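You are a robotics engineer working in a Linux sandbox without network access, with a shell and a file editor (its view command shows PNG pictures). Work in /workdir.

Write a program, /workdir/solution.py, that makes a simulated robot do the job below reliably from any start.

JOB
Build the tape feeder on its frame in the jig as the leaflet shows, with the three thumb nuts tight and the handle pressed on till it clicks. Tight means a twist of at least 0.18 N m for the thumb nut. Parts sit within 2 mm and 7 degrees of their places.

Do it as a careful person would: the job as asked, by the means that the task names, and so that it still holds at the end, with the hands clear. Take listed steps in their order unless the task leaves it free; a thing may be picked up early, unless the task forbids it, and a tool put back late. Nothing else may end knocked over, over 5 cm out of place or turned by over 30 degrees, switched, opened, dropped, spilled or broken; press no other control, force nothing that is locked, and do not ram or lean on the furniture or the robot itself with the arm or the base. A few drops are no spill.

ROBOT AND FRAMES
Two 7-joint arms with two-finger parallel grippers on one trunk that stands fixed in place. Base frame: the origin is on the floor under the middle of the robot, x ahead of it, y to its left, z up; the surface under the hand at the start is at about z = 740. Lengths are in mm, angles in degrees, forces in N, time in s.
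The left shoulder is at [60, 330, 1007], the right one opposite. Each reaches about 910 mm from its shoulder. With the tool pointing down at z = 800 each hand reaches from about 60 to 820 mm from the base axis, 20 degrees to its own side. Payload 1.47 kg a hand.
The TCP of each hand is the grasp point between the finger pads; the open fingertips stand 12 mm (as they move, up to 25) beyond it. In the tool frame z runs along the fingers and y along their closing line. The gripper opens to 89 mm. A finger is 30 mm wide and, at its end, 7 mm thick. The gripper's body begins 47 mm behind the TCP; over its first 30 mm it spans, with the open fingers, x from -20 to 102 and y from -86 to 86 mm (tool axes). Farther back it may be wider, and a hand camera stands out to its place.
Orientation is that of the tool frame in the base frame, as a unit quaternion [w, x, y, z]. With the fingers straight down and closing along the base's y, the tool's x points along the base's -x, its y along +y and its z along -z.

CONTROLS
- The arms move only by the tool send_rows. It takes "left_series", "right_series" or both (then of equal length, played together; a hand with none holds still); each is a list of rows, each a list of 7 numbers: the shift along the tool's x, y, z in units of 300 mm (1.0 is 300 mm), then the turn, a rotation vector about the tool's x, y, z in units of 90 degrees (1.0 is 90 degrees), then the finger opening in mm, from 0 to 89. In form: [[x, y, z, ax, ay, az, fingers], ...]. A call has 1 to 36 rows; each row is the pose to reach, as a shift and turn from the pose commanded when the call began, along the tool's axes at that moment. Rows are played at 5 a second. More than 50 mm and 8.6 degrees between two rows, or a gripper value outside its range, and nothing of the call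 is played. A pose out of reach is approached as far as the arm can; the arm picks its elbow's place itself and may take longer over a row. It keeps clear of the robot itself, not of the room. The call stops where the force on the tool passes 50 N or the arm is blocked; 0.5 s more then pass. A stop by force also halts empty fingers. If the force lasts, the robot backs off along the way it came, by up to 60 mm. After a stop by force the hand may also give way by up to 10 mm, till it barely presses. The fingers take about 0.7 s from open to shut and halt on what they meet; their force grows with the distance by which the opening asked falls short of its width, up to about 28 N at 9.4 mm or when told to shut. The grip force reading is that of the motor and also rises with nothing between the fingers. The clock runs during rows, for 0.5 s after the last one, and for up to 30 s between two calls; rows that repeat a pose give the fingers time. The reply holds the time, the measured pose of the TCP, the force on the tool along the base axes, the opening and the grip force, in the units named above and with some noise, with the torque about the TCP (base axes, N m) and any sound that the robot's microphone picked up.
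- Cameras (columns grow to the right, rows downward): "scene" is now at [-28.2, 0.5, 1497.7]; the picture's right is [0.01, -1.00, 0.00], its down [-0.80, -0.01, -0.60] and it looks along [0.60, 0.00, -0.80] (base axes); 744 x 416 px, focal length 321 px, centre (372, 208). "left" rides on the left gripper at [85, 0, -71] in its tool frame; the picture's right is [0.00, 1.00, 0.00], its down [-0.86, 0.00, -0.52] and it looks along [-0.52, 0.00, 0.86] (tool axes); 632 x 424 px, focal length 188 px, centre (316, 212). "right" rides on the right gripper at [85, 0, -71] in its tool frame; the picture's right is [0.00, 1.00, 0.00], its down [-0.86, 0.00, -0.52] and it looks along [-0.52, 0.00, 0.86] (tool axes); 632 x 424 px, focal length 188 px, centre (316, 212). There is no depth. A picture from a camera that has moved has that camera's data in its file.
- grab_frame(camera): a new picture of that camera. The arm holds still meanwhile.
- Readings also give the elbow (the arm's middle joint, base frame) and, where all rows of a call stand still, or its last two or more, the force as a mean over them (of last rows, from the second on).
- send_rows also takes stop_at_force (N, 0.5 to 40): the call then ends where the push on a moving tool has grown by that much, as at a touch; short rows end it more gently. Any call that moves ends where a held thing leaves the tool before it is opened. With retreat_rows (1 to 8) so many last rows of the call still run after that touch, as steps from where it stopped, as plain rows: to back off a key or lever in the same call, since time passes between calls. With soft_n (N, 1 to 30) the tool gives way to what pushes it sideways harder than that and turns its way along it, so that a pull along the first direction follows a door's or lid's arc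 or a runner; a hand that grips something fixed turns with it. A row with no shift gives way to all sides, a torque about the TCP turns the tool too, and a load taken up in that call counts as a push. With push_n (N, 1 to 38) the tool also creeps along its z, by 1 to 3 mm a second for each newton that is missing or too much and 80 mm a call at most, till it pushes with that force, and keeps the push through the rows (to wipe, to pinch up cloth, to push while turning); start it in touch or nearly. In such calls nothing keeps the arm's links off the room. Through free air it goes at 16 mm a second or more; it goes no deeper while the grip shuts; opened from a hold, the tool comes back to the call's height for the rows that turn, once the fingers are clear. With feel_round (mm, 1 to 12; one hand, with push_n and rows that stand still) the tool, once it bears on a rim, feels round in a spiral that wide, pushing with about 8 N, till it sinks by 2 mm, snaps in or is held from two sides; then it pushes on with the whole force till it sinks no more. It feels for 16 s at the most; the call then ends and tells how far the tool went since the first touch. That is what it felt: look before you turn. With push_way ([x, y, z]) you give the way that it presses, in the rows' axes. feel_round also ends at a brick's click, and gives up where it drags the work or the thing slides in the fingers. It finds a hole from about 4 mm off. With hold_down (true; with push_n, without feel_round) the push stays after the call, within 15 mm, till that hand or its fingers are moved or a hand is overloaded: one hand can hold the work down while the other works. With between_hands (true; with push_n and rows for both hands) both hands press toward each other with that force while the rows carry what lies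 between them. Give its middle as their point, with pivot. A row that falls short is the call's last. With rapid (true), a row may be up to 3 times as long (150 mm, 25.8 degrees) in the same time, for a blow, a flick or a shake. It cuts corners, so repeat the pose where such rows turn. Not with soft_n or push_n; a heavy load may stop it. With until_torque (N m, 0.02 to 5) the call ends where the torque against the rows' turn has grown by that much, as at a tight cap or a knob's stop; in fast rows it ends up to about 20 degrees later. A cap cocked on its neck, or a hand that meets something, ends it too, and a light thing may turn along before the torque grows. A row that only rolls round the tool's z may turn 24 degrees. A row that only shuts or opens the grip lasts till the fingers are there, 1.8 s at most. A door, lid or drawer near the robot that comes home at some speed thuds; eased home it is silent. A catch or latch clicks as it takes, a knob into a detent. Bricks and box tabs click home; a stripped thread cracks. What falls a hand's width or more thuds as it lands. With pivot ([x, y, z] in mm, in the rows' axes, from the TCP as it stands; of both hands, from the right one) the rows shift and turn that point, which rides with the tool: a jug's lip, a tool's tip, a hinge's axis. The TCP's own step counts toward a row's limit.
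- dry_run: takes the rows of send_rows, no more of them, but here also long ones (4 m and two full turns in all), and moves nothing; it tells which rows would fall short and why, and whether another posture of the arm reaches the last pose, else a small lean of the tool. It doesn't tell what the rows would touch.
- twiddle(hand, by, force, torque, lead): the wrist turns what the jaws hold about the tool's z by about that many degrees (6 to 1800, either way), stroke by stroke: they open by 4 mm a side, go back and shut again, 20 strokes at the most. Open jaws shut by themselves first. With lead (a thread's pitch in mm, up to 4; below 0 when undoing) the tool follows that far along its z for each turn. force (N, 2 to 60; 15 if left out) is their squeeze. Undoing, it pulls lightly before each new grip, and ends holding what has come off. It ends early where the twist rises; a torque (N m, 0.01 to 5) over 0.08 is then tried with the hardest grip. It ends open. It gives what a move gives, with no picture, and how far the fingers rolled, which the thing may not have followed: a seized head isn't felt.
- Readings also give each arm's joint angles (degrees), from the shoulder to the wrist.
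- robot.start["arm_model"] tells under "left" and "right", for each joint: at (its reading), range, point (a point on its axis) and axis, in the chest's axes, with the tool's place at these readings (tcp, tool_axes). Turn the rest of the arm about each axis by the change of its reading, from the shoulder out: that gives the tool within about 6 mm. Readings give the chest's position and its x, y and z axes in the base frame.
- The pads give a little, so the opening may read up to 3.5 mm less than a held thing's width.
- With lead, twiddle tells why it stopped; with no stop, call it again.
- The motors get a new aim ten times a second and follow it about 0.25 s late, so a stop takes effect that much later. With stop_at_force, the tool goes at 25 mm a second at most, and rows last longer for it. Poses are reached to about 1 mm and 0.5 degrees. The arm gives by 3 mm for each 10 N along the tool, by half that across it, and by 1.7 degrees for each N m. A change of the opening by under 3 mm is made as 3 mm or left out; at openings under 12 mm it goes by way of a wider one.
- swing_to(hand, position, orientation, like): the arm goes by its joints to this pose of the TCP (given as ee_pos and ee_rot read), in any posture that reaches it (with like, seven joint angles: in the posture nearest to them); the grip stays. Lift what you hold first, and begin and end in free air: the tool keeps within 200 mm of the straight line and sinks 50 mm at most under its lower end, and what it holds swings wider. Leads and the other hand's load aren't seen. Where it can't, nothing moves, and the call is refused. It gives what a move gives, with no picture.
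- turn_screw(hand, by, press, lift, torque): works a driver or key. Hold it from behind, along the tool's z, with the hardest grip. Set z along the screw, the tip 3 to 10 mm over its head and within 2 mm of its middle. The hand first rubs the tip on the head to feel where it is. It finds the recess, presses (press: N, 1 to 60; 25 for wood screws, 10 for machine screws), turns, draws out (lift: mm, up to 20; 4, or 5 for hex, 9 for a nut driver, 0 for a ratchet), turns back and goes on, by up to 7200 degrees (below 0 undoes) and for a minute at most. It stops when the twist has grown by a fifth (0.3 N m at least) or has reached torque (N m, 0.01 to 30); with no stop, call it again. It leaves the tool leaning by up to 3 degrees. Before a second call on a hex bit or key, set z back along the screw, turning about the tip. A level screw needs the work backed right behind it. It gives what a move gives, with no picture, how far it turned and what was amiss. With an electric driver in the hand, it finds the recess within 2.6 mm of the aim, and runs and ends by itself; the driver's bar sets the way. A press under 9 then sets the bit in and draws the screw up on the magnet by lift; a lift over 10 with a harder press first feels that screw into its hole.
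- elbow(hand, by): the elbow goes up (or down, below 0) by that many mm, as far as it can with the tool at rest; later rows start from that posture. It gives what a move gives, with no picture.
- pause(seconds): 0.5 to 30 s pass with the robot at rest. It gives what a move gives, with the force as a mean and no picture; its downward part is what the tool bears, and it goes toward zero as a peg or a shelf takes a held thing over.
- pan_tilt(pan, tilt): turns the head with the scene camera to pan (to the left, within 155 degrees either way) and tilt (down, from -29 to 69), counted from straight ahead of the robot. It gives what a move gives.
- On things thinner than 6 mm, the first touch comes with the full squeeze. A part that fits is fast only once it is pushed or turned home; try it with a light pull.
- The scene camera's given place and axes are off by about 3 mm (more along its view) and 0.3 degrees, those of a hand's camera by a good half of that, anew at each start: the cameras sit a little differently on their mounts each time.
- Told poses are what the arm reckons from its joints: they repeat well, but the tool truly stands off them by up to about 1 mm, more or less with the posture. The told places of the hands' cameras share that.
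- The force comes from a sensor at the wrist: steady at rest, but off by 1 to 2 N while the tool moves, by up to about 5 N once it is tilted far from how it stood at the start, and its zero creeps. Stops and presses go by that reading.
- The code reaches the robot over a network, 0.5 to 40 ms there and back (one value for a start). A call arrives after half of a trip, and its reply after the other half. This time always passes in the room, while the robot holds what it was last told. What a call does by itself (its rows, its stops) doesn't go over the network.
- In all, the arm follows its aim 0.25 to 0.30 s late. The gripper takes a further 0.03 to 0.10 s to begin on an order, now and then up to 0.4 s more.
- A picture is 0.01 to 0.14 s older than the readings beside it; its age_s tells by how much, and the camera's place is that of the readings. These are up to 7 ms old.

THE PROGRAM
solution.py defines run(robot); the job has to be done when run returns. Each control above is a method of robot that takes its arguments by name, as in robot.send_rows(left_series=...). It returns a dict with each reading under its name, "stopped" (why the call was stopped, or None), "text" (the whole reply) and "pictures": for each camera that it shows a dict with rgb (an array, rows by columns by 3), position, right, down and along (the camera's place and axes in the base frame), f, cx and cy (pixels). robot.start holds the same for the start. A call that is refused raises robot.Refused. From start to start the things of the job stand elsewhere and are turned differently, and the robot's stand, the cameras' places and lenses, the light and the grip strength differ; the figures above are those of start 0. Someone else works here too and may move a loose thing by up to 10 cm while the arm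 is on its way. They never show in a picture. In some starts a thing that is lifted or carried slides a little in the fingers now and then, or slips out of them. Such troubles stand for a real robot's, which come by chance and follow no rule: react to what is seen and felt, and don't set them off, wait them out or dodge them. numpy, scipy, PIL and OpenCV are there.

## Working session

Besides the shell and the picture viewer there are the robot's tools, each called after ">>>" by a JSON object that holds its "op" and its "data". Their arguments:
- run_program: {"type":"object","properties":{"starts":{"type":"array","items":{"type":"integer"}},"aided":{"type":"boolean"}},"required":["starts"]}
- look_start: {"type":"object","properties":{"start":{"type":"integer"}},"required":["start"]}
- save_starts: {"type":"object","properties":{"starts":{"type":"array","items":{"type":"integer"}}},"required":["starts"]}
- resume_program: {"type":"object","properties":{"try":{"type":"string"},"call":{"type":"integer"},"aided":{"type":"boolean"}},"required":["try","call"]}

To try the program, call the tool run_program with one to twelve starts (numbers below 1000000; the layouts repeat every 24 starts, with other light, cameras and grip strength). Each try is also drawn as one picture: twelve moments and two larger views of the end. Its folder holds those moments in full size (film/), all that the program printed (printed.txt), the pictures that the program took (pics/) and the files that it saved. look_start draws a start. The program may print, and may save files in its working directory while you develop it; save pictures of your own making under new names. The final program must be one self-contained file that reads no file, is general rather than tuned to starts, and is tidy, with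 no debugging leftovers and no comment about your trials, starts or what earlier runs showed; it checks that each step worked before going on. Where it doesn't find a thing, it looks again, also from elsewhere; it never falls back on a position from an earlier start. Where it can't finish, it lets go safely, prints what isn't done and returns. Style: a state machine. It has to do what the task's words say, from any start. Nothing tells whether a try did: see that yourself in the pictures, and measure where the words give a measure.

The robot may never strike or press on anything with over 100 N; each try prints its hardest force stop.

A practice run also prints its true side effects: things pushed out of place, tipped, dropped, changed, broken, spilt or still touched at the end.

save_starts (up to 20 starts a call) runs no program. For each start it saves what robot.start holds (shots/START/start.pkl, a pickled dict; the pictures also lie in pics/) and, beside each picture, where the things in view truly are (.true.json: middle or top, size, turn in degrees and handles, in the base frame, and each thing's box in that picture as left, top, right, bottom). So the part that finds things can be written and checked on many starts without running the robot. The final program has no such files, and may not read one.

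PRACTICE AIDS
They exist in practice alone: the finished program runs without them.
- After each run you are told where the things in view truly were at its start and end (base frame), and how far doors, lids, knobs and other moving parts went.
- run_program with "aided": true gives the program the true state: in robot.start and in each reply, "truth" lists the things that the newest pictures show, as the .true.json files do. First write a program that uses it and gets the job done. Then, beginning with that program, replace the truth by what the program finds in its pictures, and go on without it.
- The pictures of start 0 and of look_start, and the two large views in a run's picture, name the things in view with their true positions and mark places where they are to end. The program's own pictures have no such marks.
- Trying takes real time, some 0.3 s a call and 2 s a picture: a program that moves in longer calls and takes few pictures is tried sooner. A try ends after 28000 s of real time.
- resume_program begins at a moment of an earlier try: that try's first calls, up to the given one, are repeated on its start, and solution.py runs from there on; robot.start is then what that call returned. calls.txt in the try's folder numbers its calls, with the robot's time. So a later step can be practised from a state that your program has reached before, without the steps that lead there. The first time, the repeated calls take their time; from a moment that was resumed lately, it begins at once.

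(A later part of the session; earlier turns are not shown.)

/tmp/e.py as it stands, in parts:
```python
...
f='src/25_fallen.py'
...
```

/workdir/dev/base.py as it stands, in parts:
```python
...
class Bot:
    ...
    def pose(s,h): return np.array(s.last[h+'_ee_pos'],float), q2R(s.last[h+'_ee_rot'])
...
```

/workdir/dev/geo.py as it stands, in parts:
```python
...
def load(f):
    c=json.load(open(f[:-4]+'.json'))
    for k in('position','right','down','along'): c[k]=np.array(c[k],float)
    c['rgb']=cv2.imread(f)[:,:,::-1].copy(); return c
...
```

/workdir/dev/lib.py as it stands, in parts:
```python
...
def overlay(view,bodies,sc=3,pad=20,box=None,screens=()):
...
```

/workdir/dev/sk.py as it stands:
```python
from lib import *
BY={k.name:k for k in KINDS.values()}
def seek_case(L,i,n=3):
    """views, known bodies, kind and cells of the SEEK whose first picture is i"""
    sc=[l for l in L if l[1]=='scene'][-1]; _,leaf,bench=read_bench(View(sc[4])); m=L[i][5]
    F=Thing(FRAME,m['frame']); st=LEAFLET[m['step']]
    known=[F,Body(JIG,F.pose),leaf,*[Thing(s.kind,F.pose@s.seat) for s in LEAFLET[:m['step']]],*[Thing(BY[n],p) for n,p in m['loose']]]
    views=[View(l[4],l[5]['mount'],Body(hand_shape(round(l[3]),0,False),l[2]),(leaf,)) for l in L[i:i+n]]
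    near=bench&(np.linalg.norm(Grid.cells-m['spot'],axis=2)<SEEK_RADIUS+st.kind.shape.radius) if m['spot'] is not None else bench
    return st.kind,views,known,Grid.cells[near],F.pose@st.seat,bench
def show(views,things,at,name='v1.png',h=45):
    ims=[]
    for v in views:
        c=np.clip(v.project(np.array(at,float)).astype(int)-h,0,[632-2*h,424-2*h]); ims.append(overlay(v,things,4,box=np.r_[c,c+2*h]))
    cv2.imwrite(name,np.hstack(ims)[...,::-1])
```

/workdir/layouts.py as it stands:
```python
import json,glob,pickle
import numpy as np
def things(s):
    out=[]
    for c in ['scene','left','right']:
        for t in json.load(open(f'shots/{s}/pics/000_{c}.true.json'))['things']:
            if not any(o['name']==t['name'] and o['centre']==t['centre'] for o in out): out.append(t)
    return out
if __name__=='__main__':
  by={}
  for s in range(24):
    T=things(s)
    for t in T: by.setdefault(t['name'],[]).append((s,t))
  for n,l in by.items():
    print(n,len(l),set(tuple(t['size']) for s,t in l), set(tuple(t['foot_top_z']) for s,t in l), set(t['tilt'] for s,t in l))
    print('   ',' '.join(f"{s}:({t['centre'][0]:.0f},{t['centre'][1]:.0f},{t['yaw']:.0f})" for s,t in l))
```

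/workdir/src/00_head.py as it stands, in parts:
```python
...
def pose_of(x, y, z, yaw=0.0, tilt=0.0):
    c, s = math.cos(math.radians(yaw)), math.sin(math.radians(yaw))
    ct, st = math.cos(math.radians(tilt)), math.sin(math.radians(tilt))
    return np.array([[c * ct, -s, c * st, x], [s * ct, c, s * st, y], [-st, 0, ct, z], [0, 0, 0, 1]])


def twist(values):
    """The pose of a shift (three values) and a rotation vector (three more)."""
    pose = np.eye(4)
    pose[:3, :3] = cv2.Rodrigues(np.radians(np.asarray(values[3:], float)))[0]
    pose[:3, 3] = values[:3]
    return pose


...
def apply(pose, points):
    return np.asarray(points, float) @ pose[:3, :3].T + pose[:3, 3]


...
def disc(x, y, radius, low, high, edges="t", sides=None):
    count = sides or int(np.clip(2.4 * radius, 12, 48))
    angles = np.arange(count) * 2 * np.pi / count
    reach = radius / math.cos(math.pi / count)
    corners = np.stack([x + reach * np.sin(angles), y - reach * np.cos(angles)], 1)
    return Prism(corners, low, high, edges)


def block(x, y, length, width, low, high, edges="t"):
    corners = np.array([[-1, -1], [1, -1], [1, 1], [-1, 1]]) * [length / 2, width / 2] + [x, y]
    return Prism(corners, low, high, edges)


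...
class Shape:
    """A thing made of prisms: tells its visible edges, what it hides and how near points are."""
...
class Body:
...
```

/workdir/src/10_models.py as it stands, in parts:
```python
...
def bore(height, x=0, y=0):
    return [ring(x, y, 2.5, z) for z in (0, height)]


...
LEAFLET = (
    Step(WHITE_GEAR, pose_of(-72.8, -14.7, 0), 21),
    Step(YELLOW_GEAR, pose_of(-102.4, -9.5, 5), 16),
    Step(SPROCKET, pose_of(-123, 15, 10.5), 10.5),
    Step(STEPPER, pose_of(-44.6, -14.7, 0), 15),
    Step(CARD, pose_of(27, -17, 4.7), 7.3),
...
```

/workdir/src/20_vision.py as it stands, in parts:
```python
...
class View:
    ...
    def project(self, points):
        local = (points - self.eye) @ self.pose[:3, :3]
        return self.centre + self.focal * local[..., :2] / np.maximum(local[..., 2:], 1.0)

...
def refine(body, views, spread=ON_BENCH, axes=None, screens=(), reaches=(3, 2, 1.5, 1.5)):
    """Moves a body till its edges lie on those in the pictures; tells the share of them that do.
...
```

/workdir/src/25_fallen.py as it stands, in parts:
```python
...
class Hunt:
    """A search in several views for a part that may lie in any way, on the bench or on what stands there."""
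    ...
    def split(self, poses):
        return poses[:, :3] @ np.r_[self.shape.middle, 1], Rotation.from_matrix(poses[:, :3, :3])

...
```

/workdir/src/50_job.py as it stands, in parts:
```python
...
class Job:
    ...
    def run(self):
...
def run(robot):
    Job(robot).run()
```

```bash
cd /workdir && awk '/^  3(6[4-9]|7[0-9]|8[0-1]) /{p=1} /^  382 /{p=0} p' runs/025_start65/trace.txt | cut -c1-220; grep -h -B4 "SETBACK.*left the tool\|SETBACK.*slipped" runs/*/trace.txt | grep -v "^--" | cut -c1-130 | grep -v "pic\|held \[" | head -70
```

```text
  364 t563 3 l {'stop_at_force': 12} p[423.0 54.4 787.1] F[0.3 0.2 -0.9] T[-0.04 0.04 -0.01] w27.7/28.6 j7 -48.3  
  365 t568 24 l  p[465.6 74.6 833.9] F[0.0 0.1 -0.6] T[0.01 -0.01 0.00] w27.7/28.0 j7 107.0  
  366 t570 7 l  p[560.3 77.2 835.0] F[-0.2 -0.1 -1.3] T[0.04 -0.03 0.01] w27.7/28.1 j7 116.4  
ALIGN stepper drive
  367 pic 126 left
  track [-0.9 -0.2 -2.8] [-0.0 3.5 -0.0] score 0.83
  seat [-1.01 1.40 -0.24 0.04 -0.03 0.03]
  goal [561.63 78.43 788.25 270.25 -3.56]
  368 t572 4 l  p[561.1 78.8 811.3] F[0.1 -0.2 -1.1] T[0.05 0.02 0.00] w27.7/27.9 j7 112.7  
  369 pic 127 left
  track [-1.0 0.1 -2.4] [-0.0 3.4 -0.0] score 0.77
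  seat [-0.86 1.56 0.02 0.03 -0.05 0.04]
  goal [561.52 78.11 788.18 270.26 -3.47]
  370 t573 2 l  p[561.2 78.7 806.8] F[0.2 -0.1 -1.2] T[0.03 0.03 0.00] w27.7/28.1 j7 112.6  
INSERT stepper drive
  371 t575 14 l {'stop_at_force': 5} p[561.4 78.6 800.1] F[0.2 -0.5 -1.0] T[0.10 0.03 0.01] w27.7/28.6 j7 112.5 TOUCH 
  372 pic 128 left
  track [0.5 0.1 -0.0] [-0.0 0.1 0.0] score 0.85
  373 t576 2 l  p[561.5 77.6 801.0] F[0.1 0.3 -0.7] T[0.07 0.01 0.00] w27.7/28.4 j7 112.6  
  374 t577 12 l {'stop_at_force': 6} p[561.8 79.0 798.6] F[0.2 0.3 -1.0] T[0.07 0.05 0.02] w27.7/28.1 j7 112.4 TOUCH 
  375 pic 129 left
  track [0.5 0.3 0.0] [-0.0 0.4 0.0] score 0.84
  376 t595 3 l {'push_n': 8, 'push_way': [0.05934498645798979, 0.002994233402292646, 0.9982330425049222], 'feel_round': 3} p[560.7 80.3 785.5] F[-2.2 -7.4 8.4] T[-0.23 0.06 -0.18] w28.1/28.4 j7 111.2  {'the left tool wen
  377 t596 2 l {'stop_at_force': 7} p[561.0 80.3 785.5] F[-1.6 -7.2 11.0] T[-0.26 0.02 -0.21] w28.1/27.9 j7 111.0  
  378 t598 3 l  p[561.7 80.5 785.5] F[2.9 -0.2 -1.2] T[0.03 0.00 -0.01] w33.7/0.0 j7 111.0  
  379 t599 4 l  p[560.6 88.3 800.5] F[0.1 -0.2 -0.7] T[0.02 0.02 0.00] w34.0/0.1 j7 112.0  
  !! SETBACK the left arm did not get through:  (last fit 0.69 z764.6)
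RECOVER stepper drive
  380 t600 2 l  p[560.2 88.7 830.1] F[0.3 -0.2 -0.5] T[0.04 0.04 0.01] w34.0/0.0 j7 112.6  
SEEK stepper drive
  381 t602 5 l  p[560.2 88.4 829.9] F[0.2 0.0 -0.3] T[0.03 0.04 -0.01] w88.8/0.0 j7 90.4  
CARRY thumb nut
  294 t432 3 r  p[645.8 -239.3 781.4] F[-0.2 0.5 -0.2] T[-0.09 -0.04 0.00] w26.1/28.2 j7 19.9  
  295 t433 15 r  p[639.1 -209.3 829.1] F[-0.1 0.3 0.2] T[-0.04 0.00 0.01] w0.0/21.1 j7 23.6 stopped in row 4 (right hand): the hel
  !! SETBACK the right arm did not get through: stopped in row 4 (right hand): the held thing left the tool; the commanded pose is
CARRY white gear
  54 t93 3 l  p[694.1 263.9 784.7] F[-0.2 0.0 -0.4] T[0.00 -0.03 0.00] w14.8/27.9 j7 -17.9  
  55 t96 11 l  p[559.7 141.3 832.7] F[-0.3 -0.3 0.0] T[0.04 -0.03 0.01] w0.0/22.9 j7 -1.2 stopped in row 11 (left hand): the held 
  !! SETBACK the left arm did not get through: stopped in row 11 (left hand): the held thing left the tool; the commanded pose is 
CARRY side cover
  266 t370 3 l  p[783.3 12.1 780.9] F[-0.4 0.1 -1.6] T[-0.01 -0.07 -0.01] w60.0/28.0 j7 8.5  
  267 t371 10 l  p[768.6 14.3 828.7] F[-0.7 0.7 -0.6] T[-0.05 -0.12 -0.02] w0.0/22.6 j7 6.3 stopped in row 4 (left hand): the held
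  !! SETBACK the left arm did not get through: stopped in row 4 (left hand): the held thing left the tool; the commanded pose is n
CARRY stepper drive
  153 t229 3 l  p[804.5 422.5 791.2] F[0.0 -0.1 -0.5] T[0.03 0.01 -0.02] w28.1/27.7 j7 80.7  
  154 t232 14 l  p[658.9 325.9 838.7] F[-0.1 0.1 0.0] T[-0.01 -0.02 -0.03] w0.0/22.8 j7 107.1 stopped in row 12 (left hand): the h
  !! SETBACK the left arm did not get through: stopped in row 12 (left hand): the held thing left the tool; the commanded pose is 
CARRY side cover
  260 t357 3 r {'stop_at_force': 12} p[725.2 15.7 780.9] F[0.1 0.1 -1.4] T[-0.03 0.00 0.00] w60.0/27.4 j7 27.4  
  261 t360 17 r  p[665.2 -149.7 829.1] F[0.1 0.3 -0.3] T[-0.06 -0.01 0.01] w0.0/21.3 j7 14.3 stopped in row 13 (right hand): the h
  !! SETBACK the right arm did not get through: stopped in row 13 (right hand): the held thing left the tool; the commanded (last 
CARRY guide roller
  192 t276 3 l {'stop_at_force': 12} p[736.1 315.2 781.1] F[-0.1 0.0 -0.3] T[-0.02 0.00 0.00] w14.0/27.6 j7 12.6  
  193 t278 19 l  p[648.5 316.0 829.1] F[-0.1 0.2 -0.1] T[-0.04 0.00 0.00] w0.0/23.6 j7 16.9 stopped in row 7 (left hand): the held
  !! SETBACK the left arm did not get through: stopped in row 7 (left hand): the held thing left the tool; the commanded po (last 
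CARRY guide roller
  216 t310 3 l {'stop_at_force': 12} p[696.7 315.3 780.9] F[0.1 0.2 -0.6] T[-0.03 0.02 0.00] w14.0/28.0 j7 18.8  
  217 t313 17 l  p[622.6 171.5 828.2] F[0.4 0.5 -0.5] T[-0.06 0.05 0.00] w0.0/23.2 j7 36.2 stopped in row 12 (left hand): the held
  !! SETBACK the left arm did not get through: stopped in row 12 (left hand): the held thing left the tool; the commanded p (last 
  goal [608.47 43.49 789.22 89.62 1.13]
  164 t230 2 l  p[608.7 43.3 800.3] F[-0.2 -0.1 -0.5] T[0.02 -0.03 0.01] w14.1/28.3 j7 -62.9  
INSERT control card
  165 t232 9 l {'stop_at_force': 5} p[608.8 43.7 794.8] F[0.1 0.0 -0.3] T[0.00 0.02 0.00] w0.0/19.9 j7 -63.2 stopped in row 5 (lef
  !! SETBACK the control card has slipped out (last fit 0.85 z751.5)
CARRY handle
  576 t859 3 r {'stop_at_force': 12} p[753.8 -389.0 784.0] F[0.5 -0.5 0.1] T[0.10 0.09 -0.01] w22.0/0.9 j7 -34.3  
  577 t862 16 r  p[681.5 -218.6 832.2] F[0.3 -0.7 0.6] T[0.12 0.06 0.00] w0.0/22.8 j7 -50.7 stopped in row 12 (right hand): the he
  !! SETBACK the right arm did not get through: stopped in row 12 (right hand): the held thing left the tool; the commanded (last 
CARRY handle
  593 t885 3 r {'stop_at_force': 12} p[655.5 -366.4 784.0] F[0.3 -0.5 0.0] T[0.08 0.06 0.00] w22.0/28.1 j7 -63.5  
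  594 t887 13 r  p[652.3 -213.2 832.3] F[0.4 -0.4 0.7] T[0.09 0.07 0.00] w0.0/22.6 j7 -61.8 stopped in row 9 (right hand): the hel
  !! SETBACK the right arm did not get through: stopped in row 9 (right hand): the held thing left the tool; the commanded  (last 
CARRY stepper drive
  138 t212 3 l {'stop_at_force': 12} p[683.1 317.9 787.4] F[-0.2 0.2 -0.5] T[-0.04 -0.02 -0.01] w28.1/27.8 j7 57.7  
  139 t213 25 l  p[657.6 317.5 834.7] F[-0.2 -0.1 0.5] T[0.03 -0.02 0.00] w0.0/22.5 j7 57.7 stopped in row 6 (left hand): the held
  !! SETBACK the left arm did not get through: stopped in row 6 (left hand): the held thing left the tool; the commanded po (last 
CARRY sprocket wheel
  105 t150 3 l {'stop_at_force': 12} p[685.2 552.7 777.8] F[-0.5 0.4 -0.9] T[-0.05 -0.07 0.00] w45.9/27.7 j7 -12.5  
  106 t153 17 l  p[606.0 380.8 806.7] F[-0.1 0.1 0.0] T[0.00 -0.01 0.00] w0.0/22.4 j7 2.0 stopped in row 11 (left hand): the held 
  !! SETBACK the left arm did not get through: stopped in row 11 (left hand): the held thing left the tool; the commanded p (last 
CARRY stepper drive
  253 t423 3 l {'stop_at_force': 12} p[591.0 321.1 781.9] F[-0.3 0.8 -0.6] T[-0.12 -0.04 0.01] w27.9/27.8 j7 -30.4  
  254 t424 9 l  p[588.6 325.8 831.8] F[-0.3 0.6 0.0] T[-0.08 -0.04 0.00] w0.0/22.5 j7 -35.4 stopped in row 4 (left hand): the held
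  !! SETBACK the left arm did not get through: stopped in row 4 (left hand): the held thing left the tool; the commanded po (last 
CARRY guide roller
  209 t311 3 l {'stop_at_force': 12} p[456.0 305.3 781.5] F[-0.4 0.2 0.4] T[-0.03 -0.06 -0.02] w13.9/28.0 j7 2.2  
  210 t313 19 l  p[465.2 170.8 821.8] F[-0.2 0.1 0.6] T[-0.01 -0.05 -0.03] w0.0/22.9 j7 22.2 stopped in row 7 (left hand): the hel
  !! SETBACK the left arm did not get through: stopped in row 7 (left hand): the held thing left the tool; the commanded po (last 
CARRY thumb nut
  571 t868 3 r {'stop_at_force': 12} p[642.4 -529.6 780.8] F[-0.1 0.4 -0.2] T[-0.09 0.00 -0.03] w25.5/28.3 j7 -34.5  
  572 t871 19 r  p[582.3 -289.8 821.9] F[0.0 0.2 -0.5] T[-0.07 0.02 -0.03] w0.0/21.9 j7 -15.2 stopped in row 14 (right hand): the 
  !! SETBACK the right arm did not get through: stopped in row 14 (right hand): the held thing left the tool; the commanded (last 
```

```bash
cd /workdir && grep -E "^ *37[5-9]\b|^ *380\b" runs/025_start65/calls.txt | cut -c1-600; grep -E "^  376 " runs/025_start65/trace.txt; ls runs/025_start65 runs/025_start65/pics | head -30
```

```text
375 577.3 s grab_frame
376 595.2 s send_rows
377 596.1 s send_rows
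378 597.9 s send_rows
379 599.2 s send_rows
380 600.1 s send_rows
  376 t595 3 l {'push_n': 8, 'push_way': [0.05934498645798979, 0.002994233402292646, 0.9982330425049222], 'feel_round': 3} p[560.7 80.3 785.5] F[-2.2 -7.4 8.4] T[-0.23 0.06 -0.18] w28.1/28.4 j7 111.2  {'the left tool went since the first touch': [-0.9, 1.4, -0.3]}
runs/025_start65:
calls.txt
film
film.png
log.pkl
pics
printed.txt
seek0.pkl
seek1.pkl
seek2.pkl
solution.py
trace.txt

runs/025_start65/pics:
000_left.json
000_left.png
000_right.json
000_right.png
000_scene.json
000_scene.png
011_scene.json
011_scene.png
013_left.json
013_left.png
017_left.json
017_left.png
021_left.json
021_left.png
026_right.json
026_right.png
```

```bash
cd /workdir && cat dev/lib.py && cat > dev/t19.py <<'E'
# t19.py RUN [k...] : list the seeks of a run, or redo and draw some
from sk import *
import sys
L=[l for f in sorted(glob.glob(f'runs/{sys.argv[1]}/seek*.pkl'),key=lambda f:int(f.split('seek')[-1][:-4])) for l in pickle.load(open(f,'rb'))]
I=[i for i,l in enumerate(L) if l[0]=='seek'][::3]
if len(sys.argv)<3: print([(k,L[i][5]['n'],LEAFLET[L[i][5]['step']].kind.name[:5]) for k,i in enumerate(I)])
rows=[]
for k in map(int,sys.argv[2:]):
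    kind,views,known,cells,seat,bench=seek_case(L,I[k]); t0=time.time()
    R=Hunt(kind,views,known,bench).run(cells); at=apply(R[0].pose,R[0].shape.middle)
    print(k,f'{time.time()-t0:.0f}s',[(round(float(r.score),2),np.round(r.pose[2,:3],1).tolist()) for r in R[:3]],np.round(R[0].parts,2))
    ims=[]
    for v in views:
        h=45; c=np.clip(v.project(at).astype(int)-h,0,[632-2*h,424-2*h]); ims.append(np.vstack([overlay(v,T,3,box=np.r_[c,c+2*h]) for T in ([],R[:1])]))
    rows.append(np.hstack(ims))
if rows: cv2.imwrite('v1.png',(np.vstack([np.hstack((rows+[rows[0]*0])[i:i+2]) for i in range(0,len(rows),2)]) if len(rows)>1 else rows[0])[...,::-1])
E
python dev/t19.py 025_start65 | cut -c1-400; python dev/t19.py 025_start65 1 2 3 5
```

```text
import sys,os,glob,pickle,time
os.chdir('/workdir'); sys.path.insert(0,'/workdir'); sys.path.insert(0,'/workdir/dev')
for _f in sorted(glob.glob('/workdir/src/[0-8]*.py')): exec(compile(open(_f).read(),_f,'exec'))
import layouts, geo
np.set_printoptions(precision=2,suppress=True,linewidth=200)
KINDS={'white gear':WHITE_GEAR,'yellow gear':YELLOW_GEAR,'sprocket wheel':SPROCKET,'stepper drive':STEPPER,'guide roller':ROLLER,'peel wheel':PEEL_WHEEL,'pinch wheel':PINCH_WHEEL,'thumb nut':NUT,'feeder handle':HANDLE,'latch lever':LEVER,'feeder control card':CARD,'feeder side cover':COVER}
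def true_things(s):
    T=layouts.things(s%24)
    f=[t for t in T if t['name']=='feeder frame'][0]['centre']
    return Thing(FRAME,pose_of(f[0],f[1]+21,PLATE_Z,-90)),[Thing(KINDS[t['name']],pose_of(*t['centre'][:2],740,t['yaw'])) for t in T if t['name'] in KINDS]
def views_of(run,tag=None,mount=None):
    L=pickle.load(open(f'runs/{run}/log.pkl','rb'))
    return [View(l[4],(mount or {}).get(l[1],np.eye(4)),None if l[2] is None else Body(hand_shape(round(l[3]),0,False),l[2])) for l in L if tag in (None,l[0])]
def overlay(view,bodies,sc=3,pad=20,box=None,screens=()):
    px=[view.outline(b,screens)[1] for b in bodies]; allp=np.concatenate(px)
    if box is None:
        box=np.r_[np.maximum(allp.min(0)-pad,0),allp.max(0)+pad].astype(int) if len(allp) else np.array([0,0,632,340])
    box=np.array(box)
    im=cv2.resize(view.rgb[box[1]:box[3],box[0]:box[2]].astype(np.uint8),None,fx=sc,fy=sc,interpolation=cv2.INTER_CUBIC)
    for p,c in zip(px,[(255,0,255),(0,255,255),(255,255,0)]*9):
        for u,v in (p-box[:2]+.5)*sc-.5: cv2.circle(im,(int(u*16),int(v*16)),14,c,-1,cv2.LINE_AA,4)
    return im
[(0, 70, 'white'), (1, 149, 'stepp'), (2, 167, 'stepp'), (3, 180, 'stepp'), (4, 235, 'stepp'), (5, 269, 'stepp'), (6, 327, 'stepp'), (7, 349, 'stepp'), (8, 382, 'stepp'), (9, 406, 'contr'), (10, 485, 'latch'), (11, 508, 'latch'), (12, 529, 'latch'), (13, 548, 'latch'), (14, 567, 'latch'), (15, 586, 'latch'), (16, 605, 'latch'), (17, 624, 'latch'), (18, 643, 'latch'), (19, 662, 'latch'), (20, 681, 
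1 3s [(0.99, [1.0, -0.2, -0.2]), (0.98, [-1.0, 0.2, -0.2]), (0.93, [1.0, -0.3, -0.0])] [ 0.17  0.65 -0.22  0.64]Traceback (most recent call last):
  File "/workdir/dev/t19.py", line 14, in <module>
    h=45; c=np.clip(v.project(at).astype(int)-h,0,[632-2*h,424-2*h]); ims.append(np.vstack([overlay(v,T,3,box=np.r_[c,c+2*h]) for T in ([],R[:1])]))
                                                                                            ~~~~~~~^^^^^^^^^^^^^^^^^^^^^^^^^^
  File "/workdir/dev/lib.py", line 15, in overlay
    px=[view.outline(b,screens)[1] for b in bodies]; allp=np.concatenate(px)
                                                          ~~~~~~~~~~~~~~^^^^
ValueError: need at least one array to concatenate
```

```bash
cd /workdir && sed -i 's/allp=np.concatenate(px)/allp=np.concatenate([np.zeros((0,2)),*px])/' dev/lib.py; python dev/t19.py 025_start65 1 2 3 5
```

```text
1 3s [(0.99, [1.0, -0.2, -0.2]), (0.98, [-1.0, 0.2, -0.2]), (0.93, [1.0, -0.3, -0.0])] [ 0.17  0.65 -0.22  0.64]
2 3s [(0.98, [-1.0, 0.2, 0.1]), (0.85, [0.2, -1.0, -0.1]), (0.85, [1.0, -0.3, 0.1])] [0.16 0.65 1.04 0.61]
3 3s [(0.81, [0.5, 0.9, 0.1]), (0.78, [0.4, 0.9, 0.1]), (0.68, [0.4, -0.9, -0.1])] [ 0.17  0.64 -3.67  0.64]
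5 3s [(0.85, [0.4, 0.9, 0.1]), (0.84, [0.4, 0.9, 0.0]), (0.8, [0.3, 1.0, 0.0])] [ 0.27  0.64 -5.37  0.8 ]
```

View /workdir/v1.png

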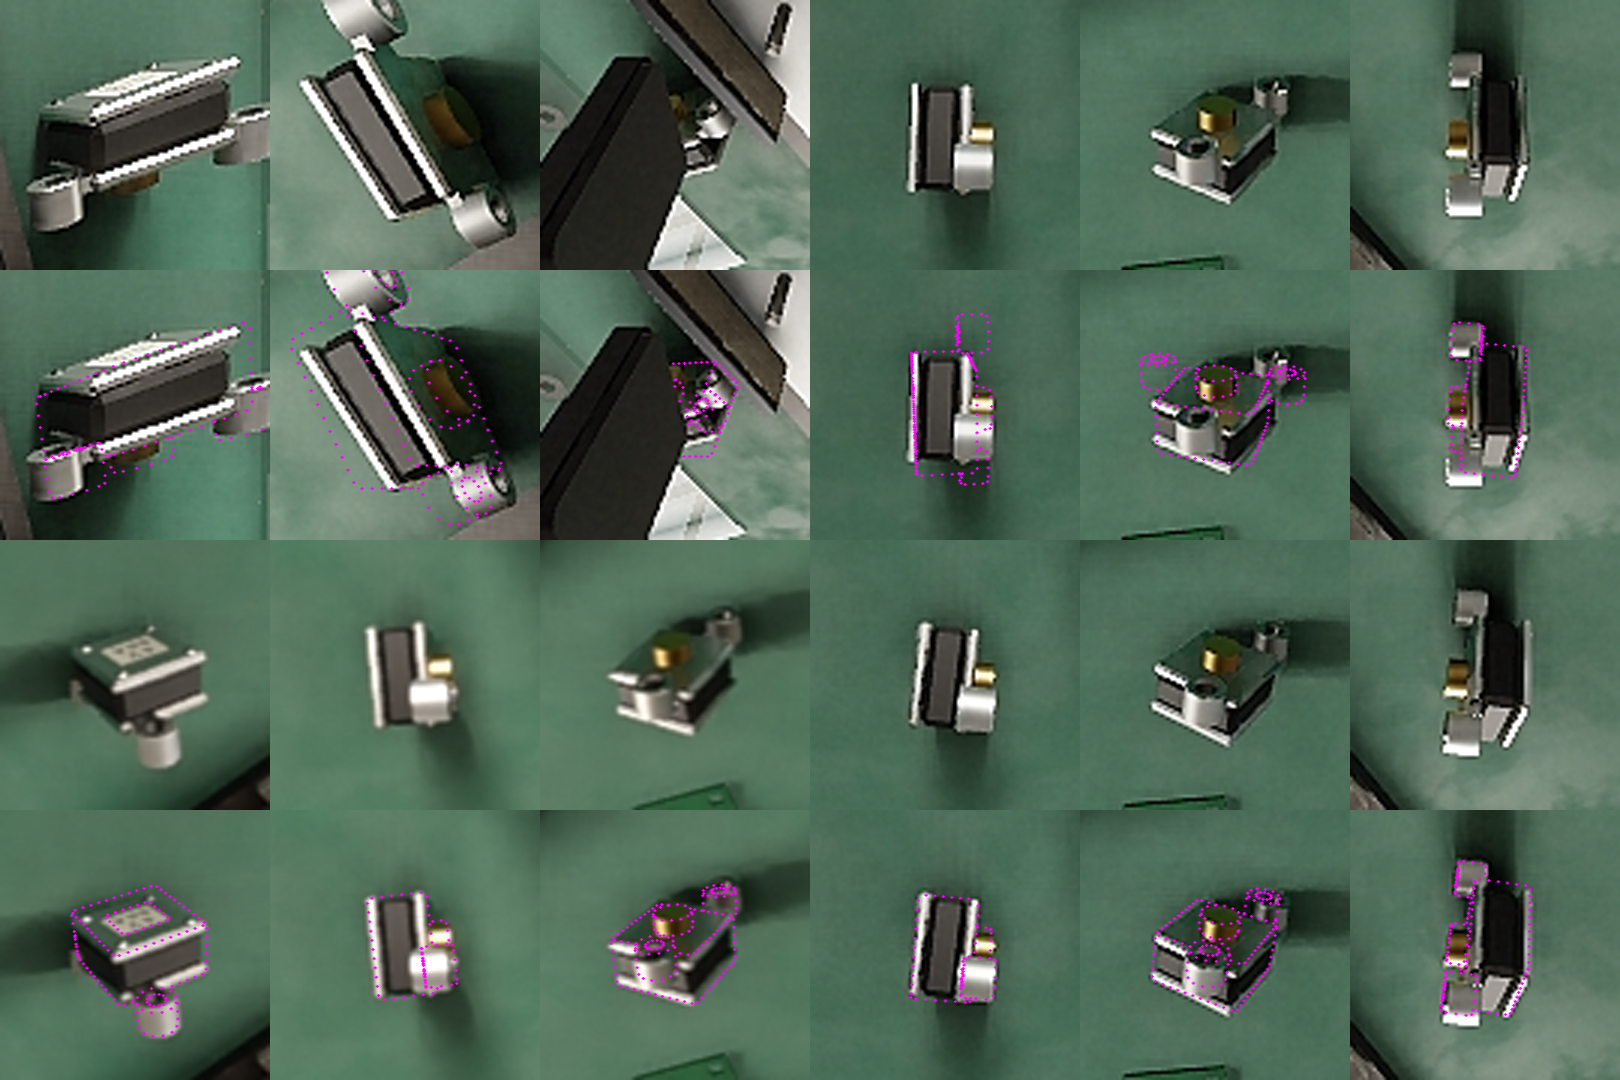

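```bash
cd /workdir && cat > dev/t20.py <<'E'
from sk import *
L=[l for i in range(3) for l in pickle.load(open(f'runs/025_start65/seek{i}.pkl','rb'))]
I=[i for i,l in enumerate(L) if l[0]=='seek'][::3]
print([t for t in (L[I[1]][5]['truth']) if 'stepper' in t['name']] if isinstance(L[I[1]][5]['truth'],list) else L[I[1]][5]['truth'].keys())
def model(z0=6.3,p=2.0,er=5.2,eh=8,pr=5.2,pz=0.8,px=0,w=28):
    return Shape(block(0,0,w,w,z0,21,"tbs"),block(0,0,w,w,z0+p,z0+p),block(0,0,w,w,21-p,21-p),block(0,0,14.2,12,21,21),*(disc(6,y,er,0,eh) for y in(-20,20)),*bore(8,6,-20),*bore(8,6,20),disc(px,0,pr,pz,z0,""),spacing=2.).all_round
rows=[]
for k,up in ((1,(1,0,0)),(1,(-1,0,0)),(5,(.52,.85,0))):
    kind,views,known,cells,seat,bench=seek_case(L,I[k]); S=model(); c={1:(664,107,754),5:(454,109,759)}[k]
    R0=Rotation.align_vectors([[0,0,1]],[up])[0]; best=(0,)
    for yaw in range(0,360,8):
      for dx,dy in itertools.product((-3,0,3),repeat=2):
        P=pose_of(c[0]+dx,c[1]+dy,c[2],yaw)@twist([0,0,0,*R0.as_rotvec(degrees=True)])@pose_of(0,0,-10.5); b=Body(S,P)
        s=refine(b,views,(3,3,.3,.5,.5,5),axes=pose_of(*c),reaches=(3,2,1.5))
        if s>best[0]: best=(s,b,yaw)
    print(k,up,best[0],best[2],apply(best[1].pose,[0,0,10.5]))
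    ims=[]
    for v in views:
        h=50; cc=np.clip(v.project(np.array(c,float)).astype(int)-h,0,[632-2*h,424-2*h]); ims.append(overlay(v,[best[1]],5,box=np.r_[cc,cc+2*h]))
    rows.append(np.hstack(ims))
cv2.imwrite('v1.png',np.vstack(rows)[...,::-1])
E
python dev/t20.py
```

```text
[{'name': 'stepper drive', 'centre': [664.0, 107.0, 754.0], 'size': [28.0, 51.0, 21.0], 'yaw': -95.0, 'tilt': 90, 'foot_top_z': [740.0, 768.0]}]
1 (1, 0, 0) 0.8041434527701166 264 [664.2  107.01 753.51]
1 (-1, 0, 0) 0.6890967026404403 80 [664.24 107.   753.44]
5 (0.52, 0.85, 0) 0.8282274378898519 264 [454.39 109.03 758.6 ]
```

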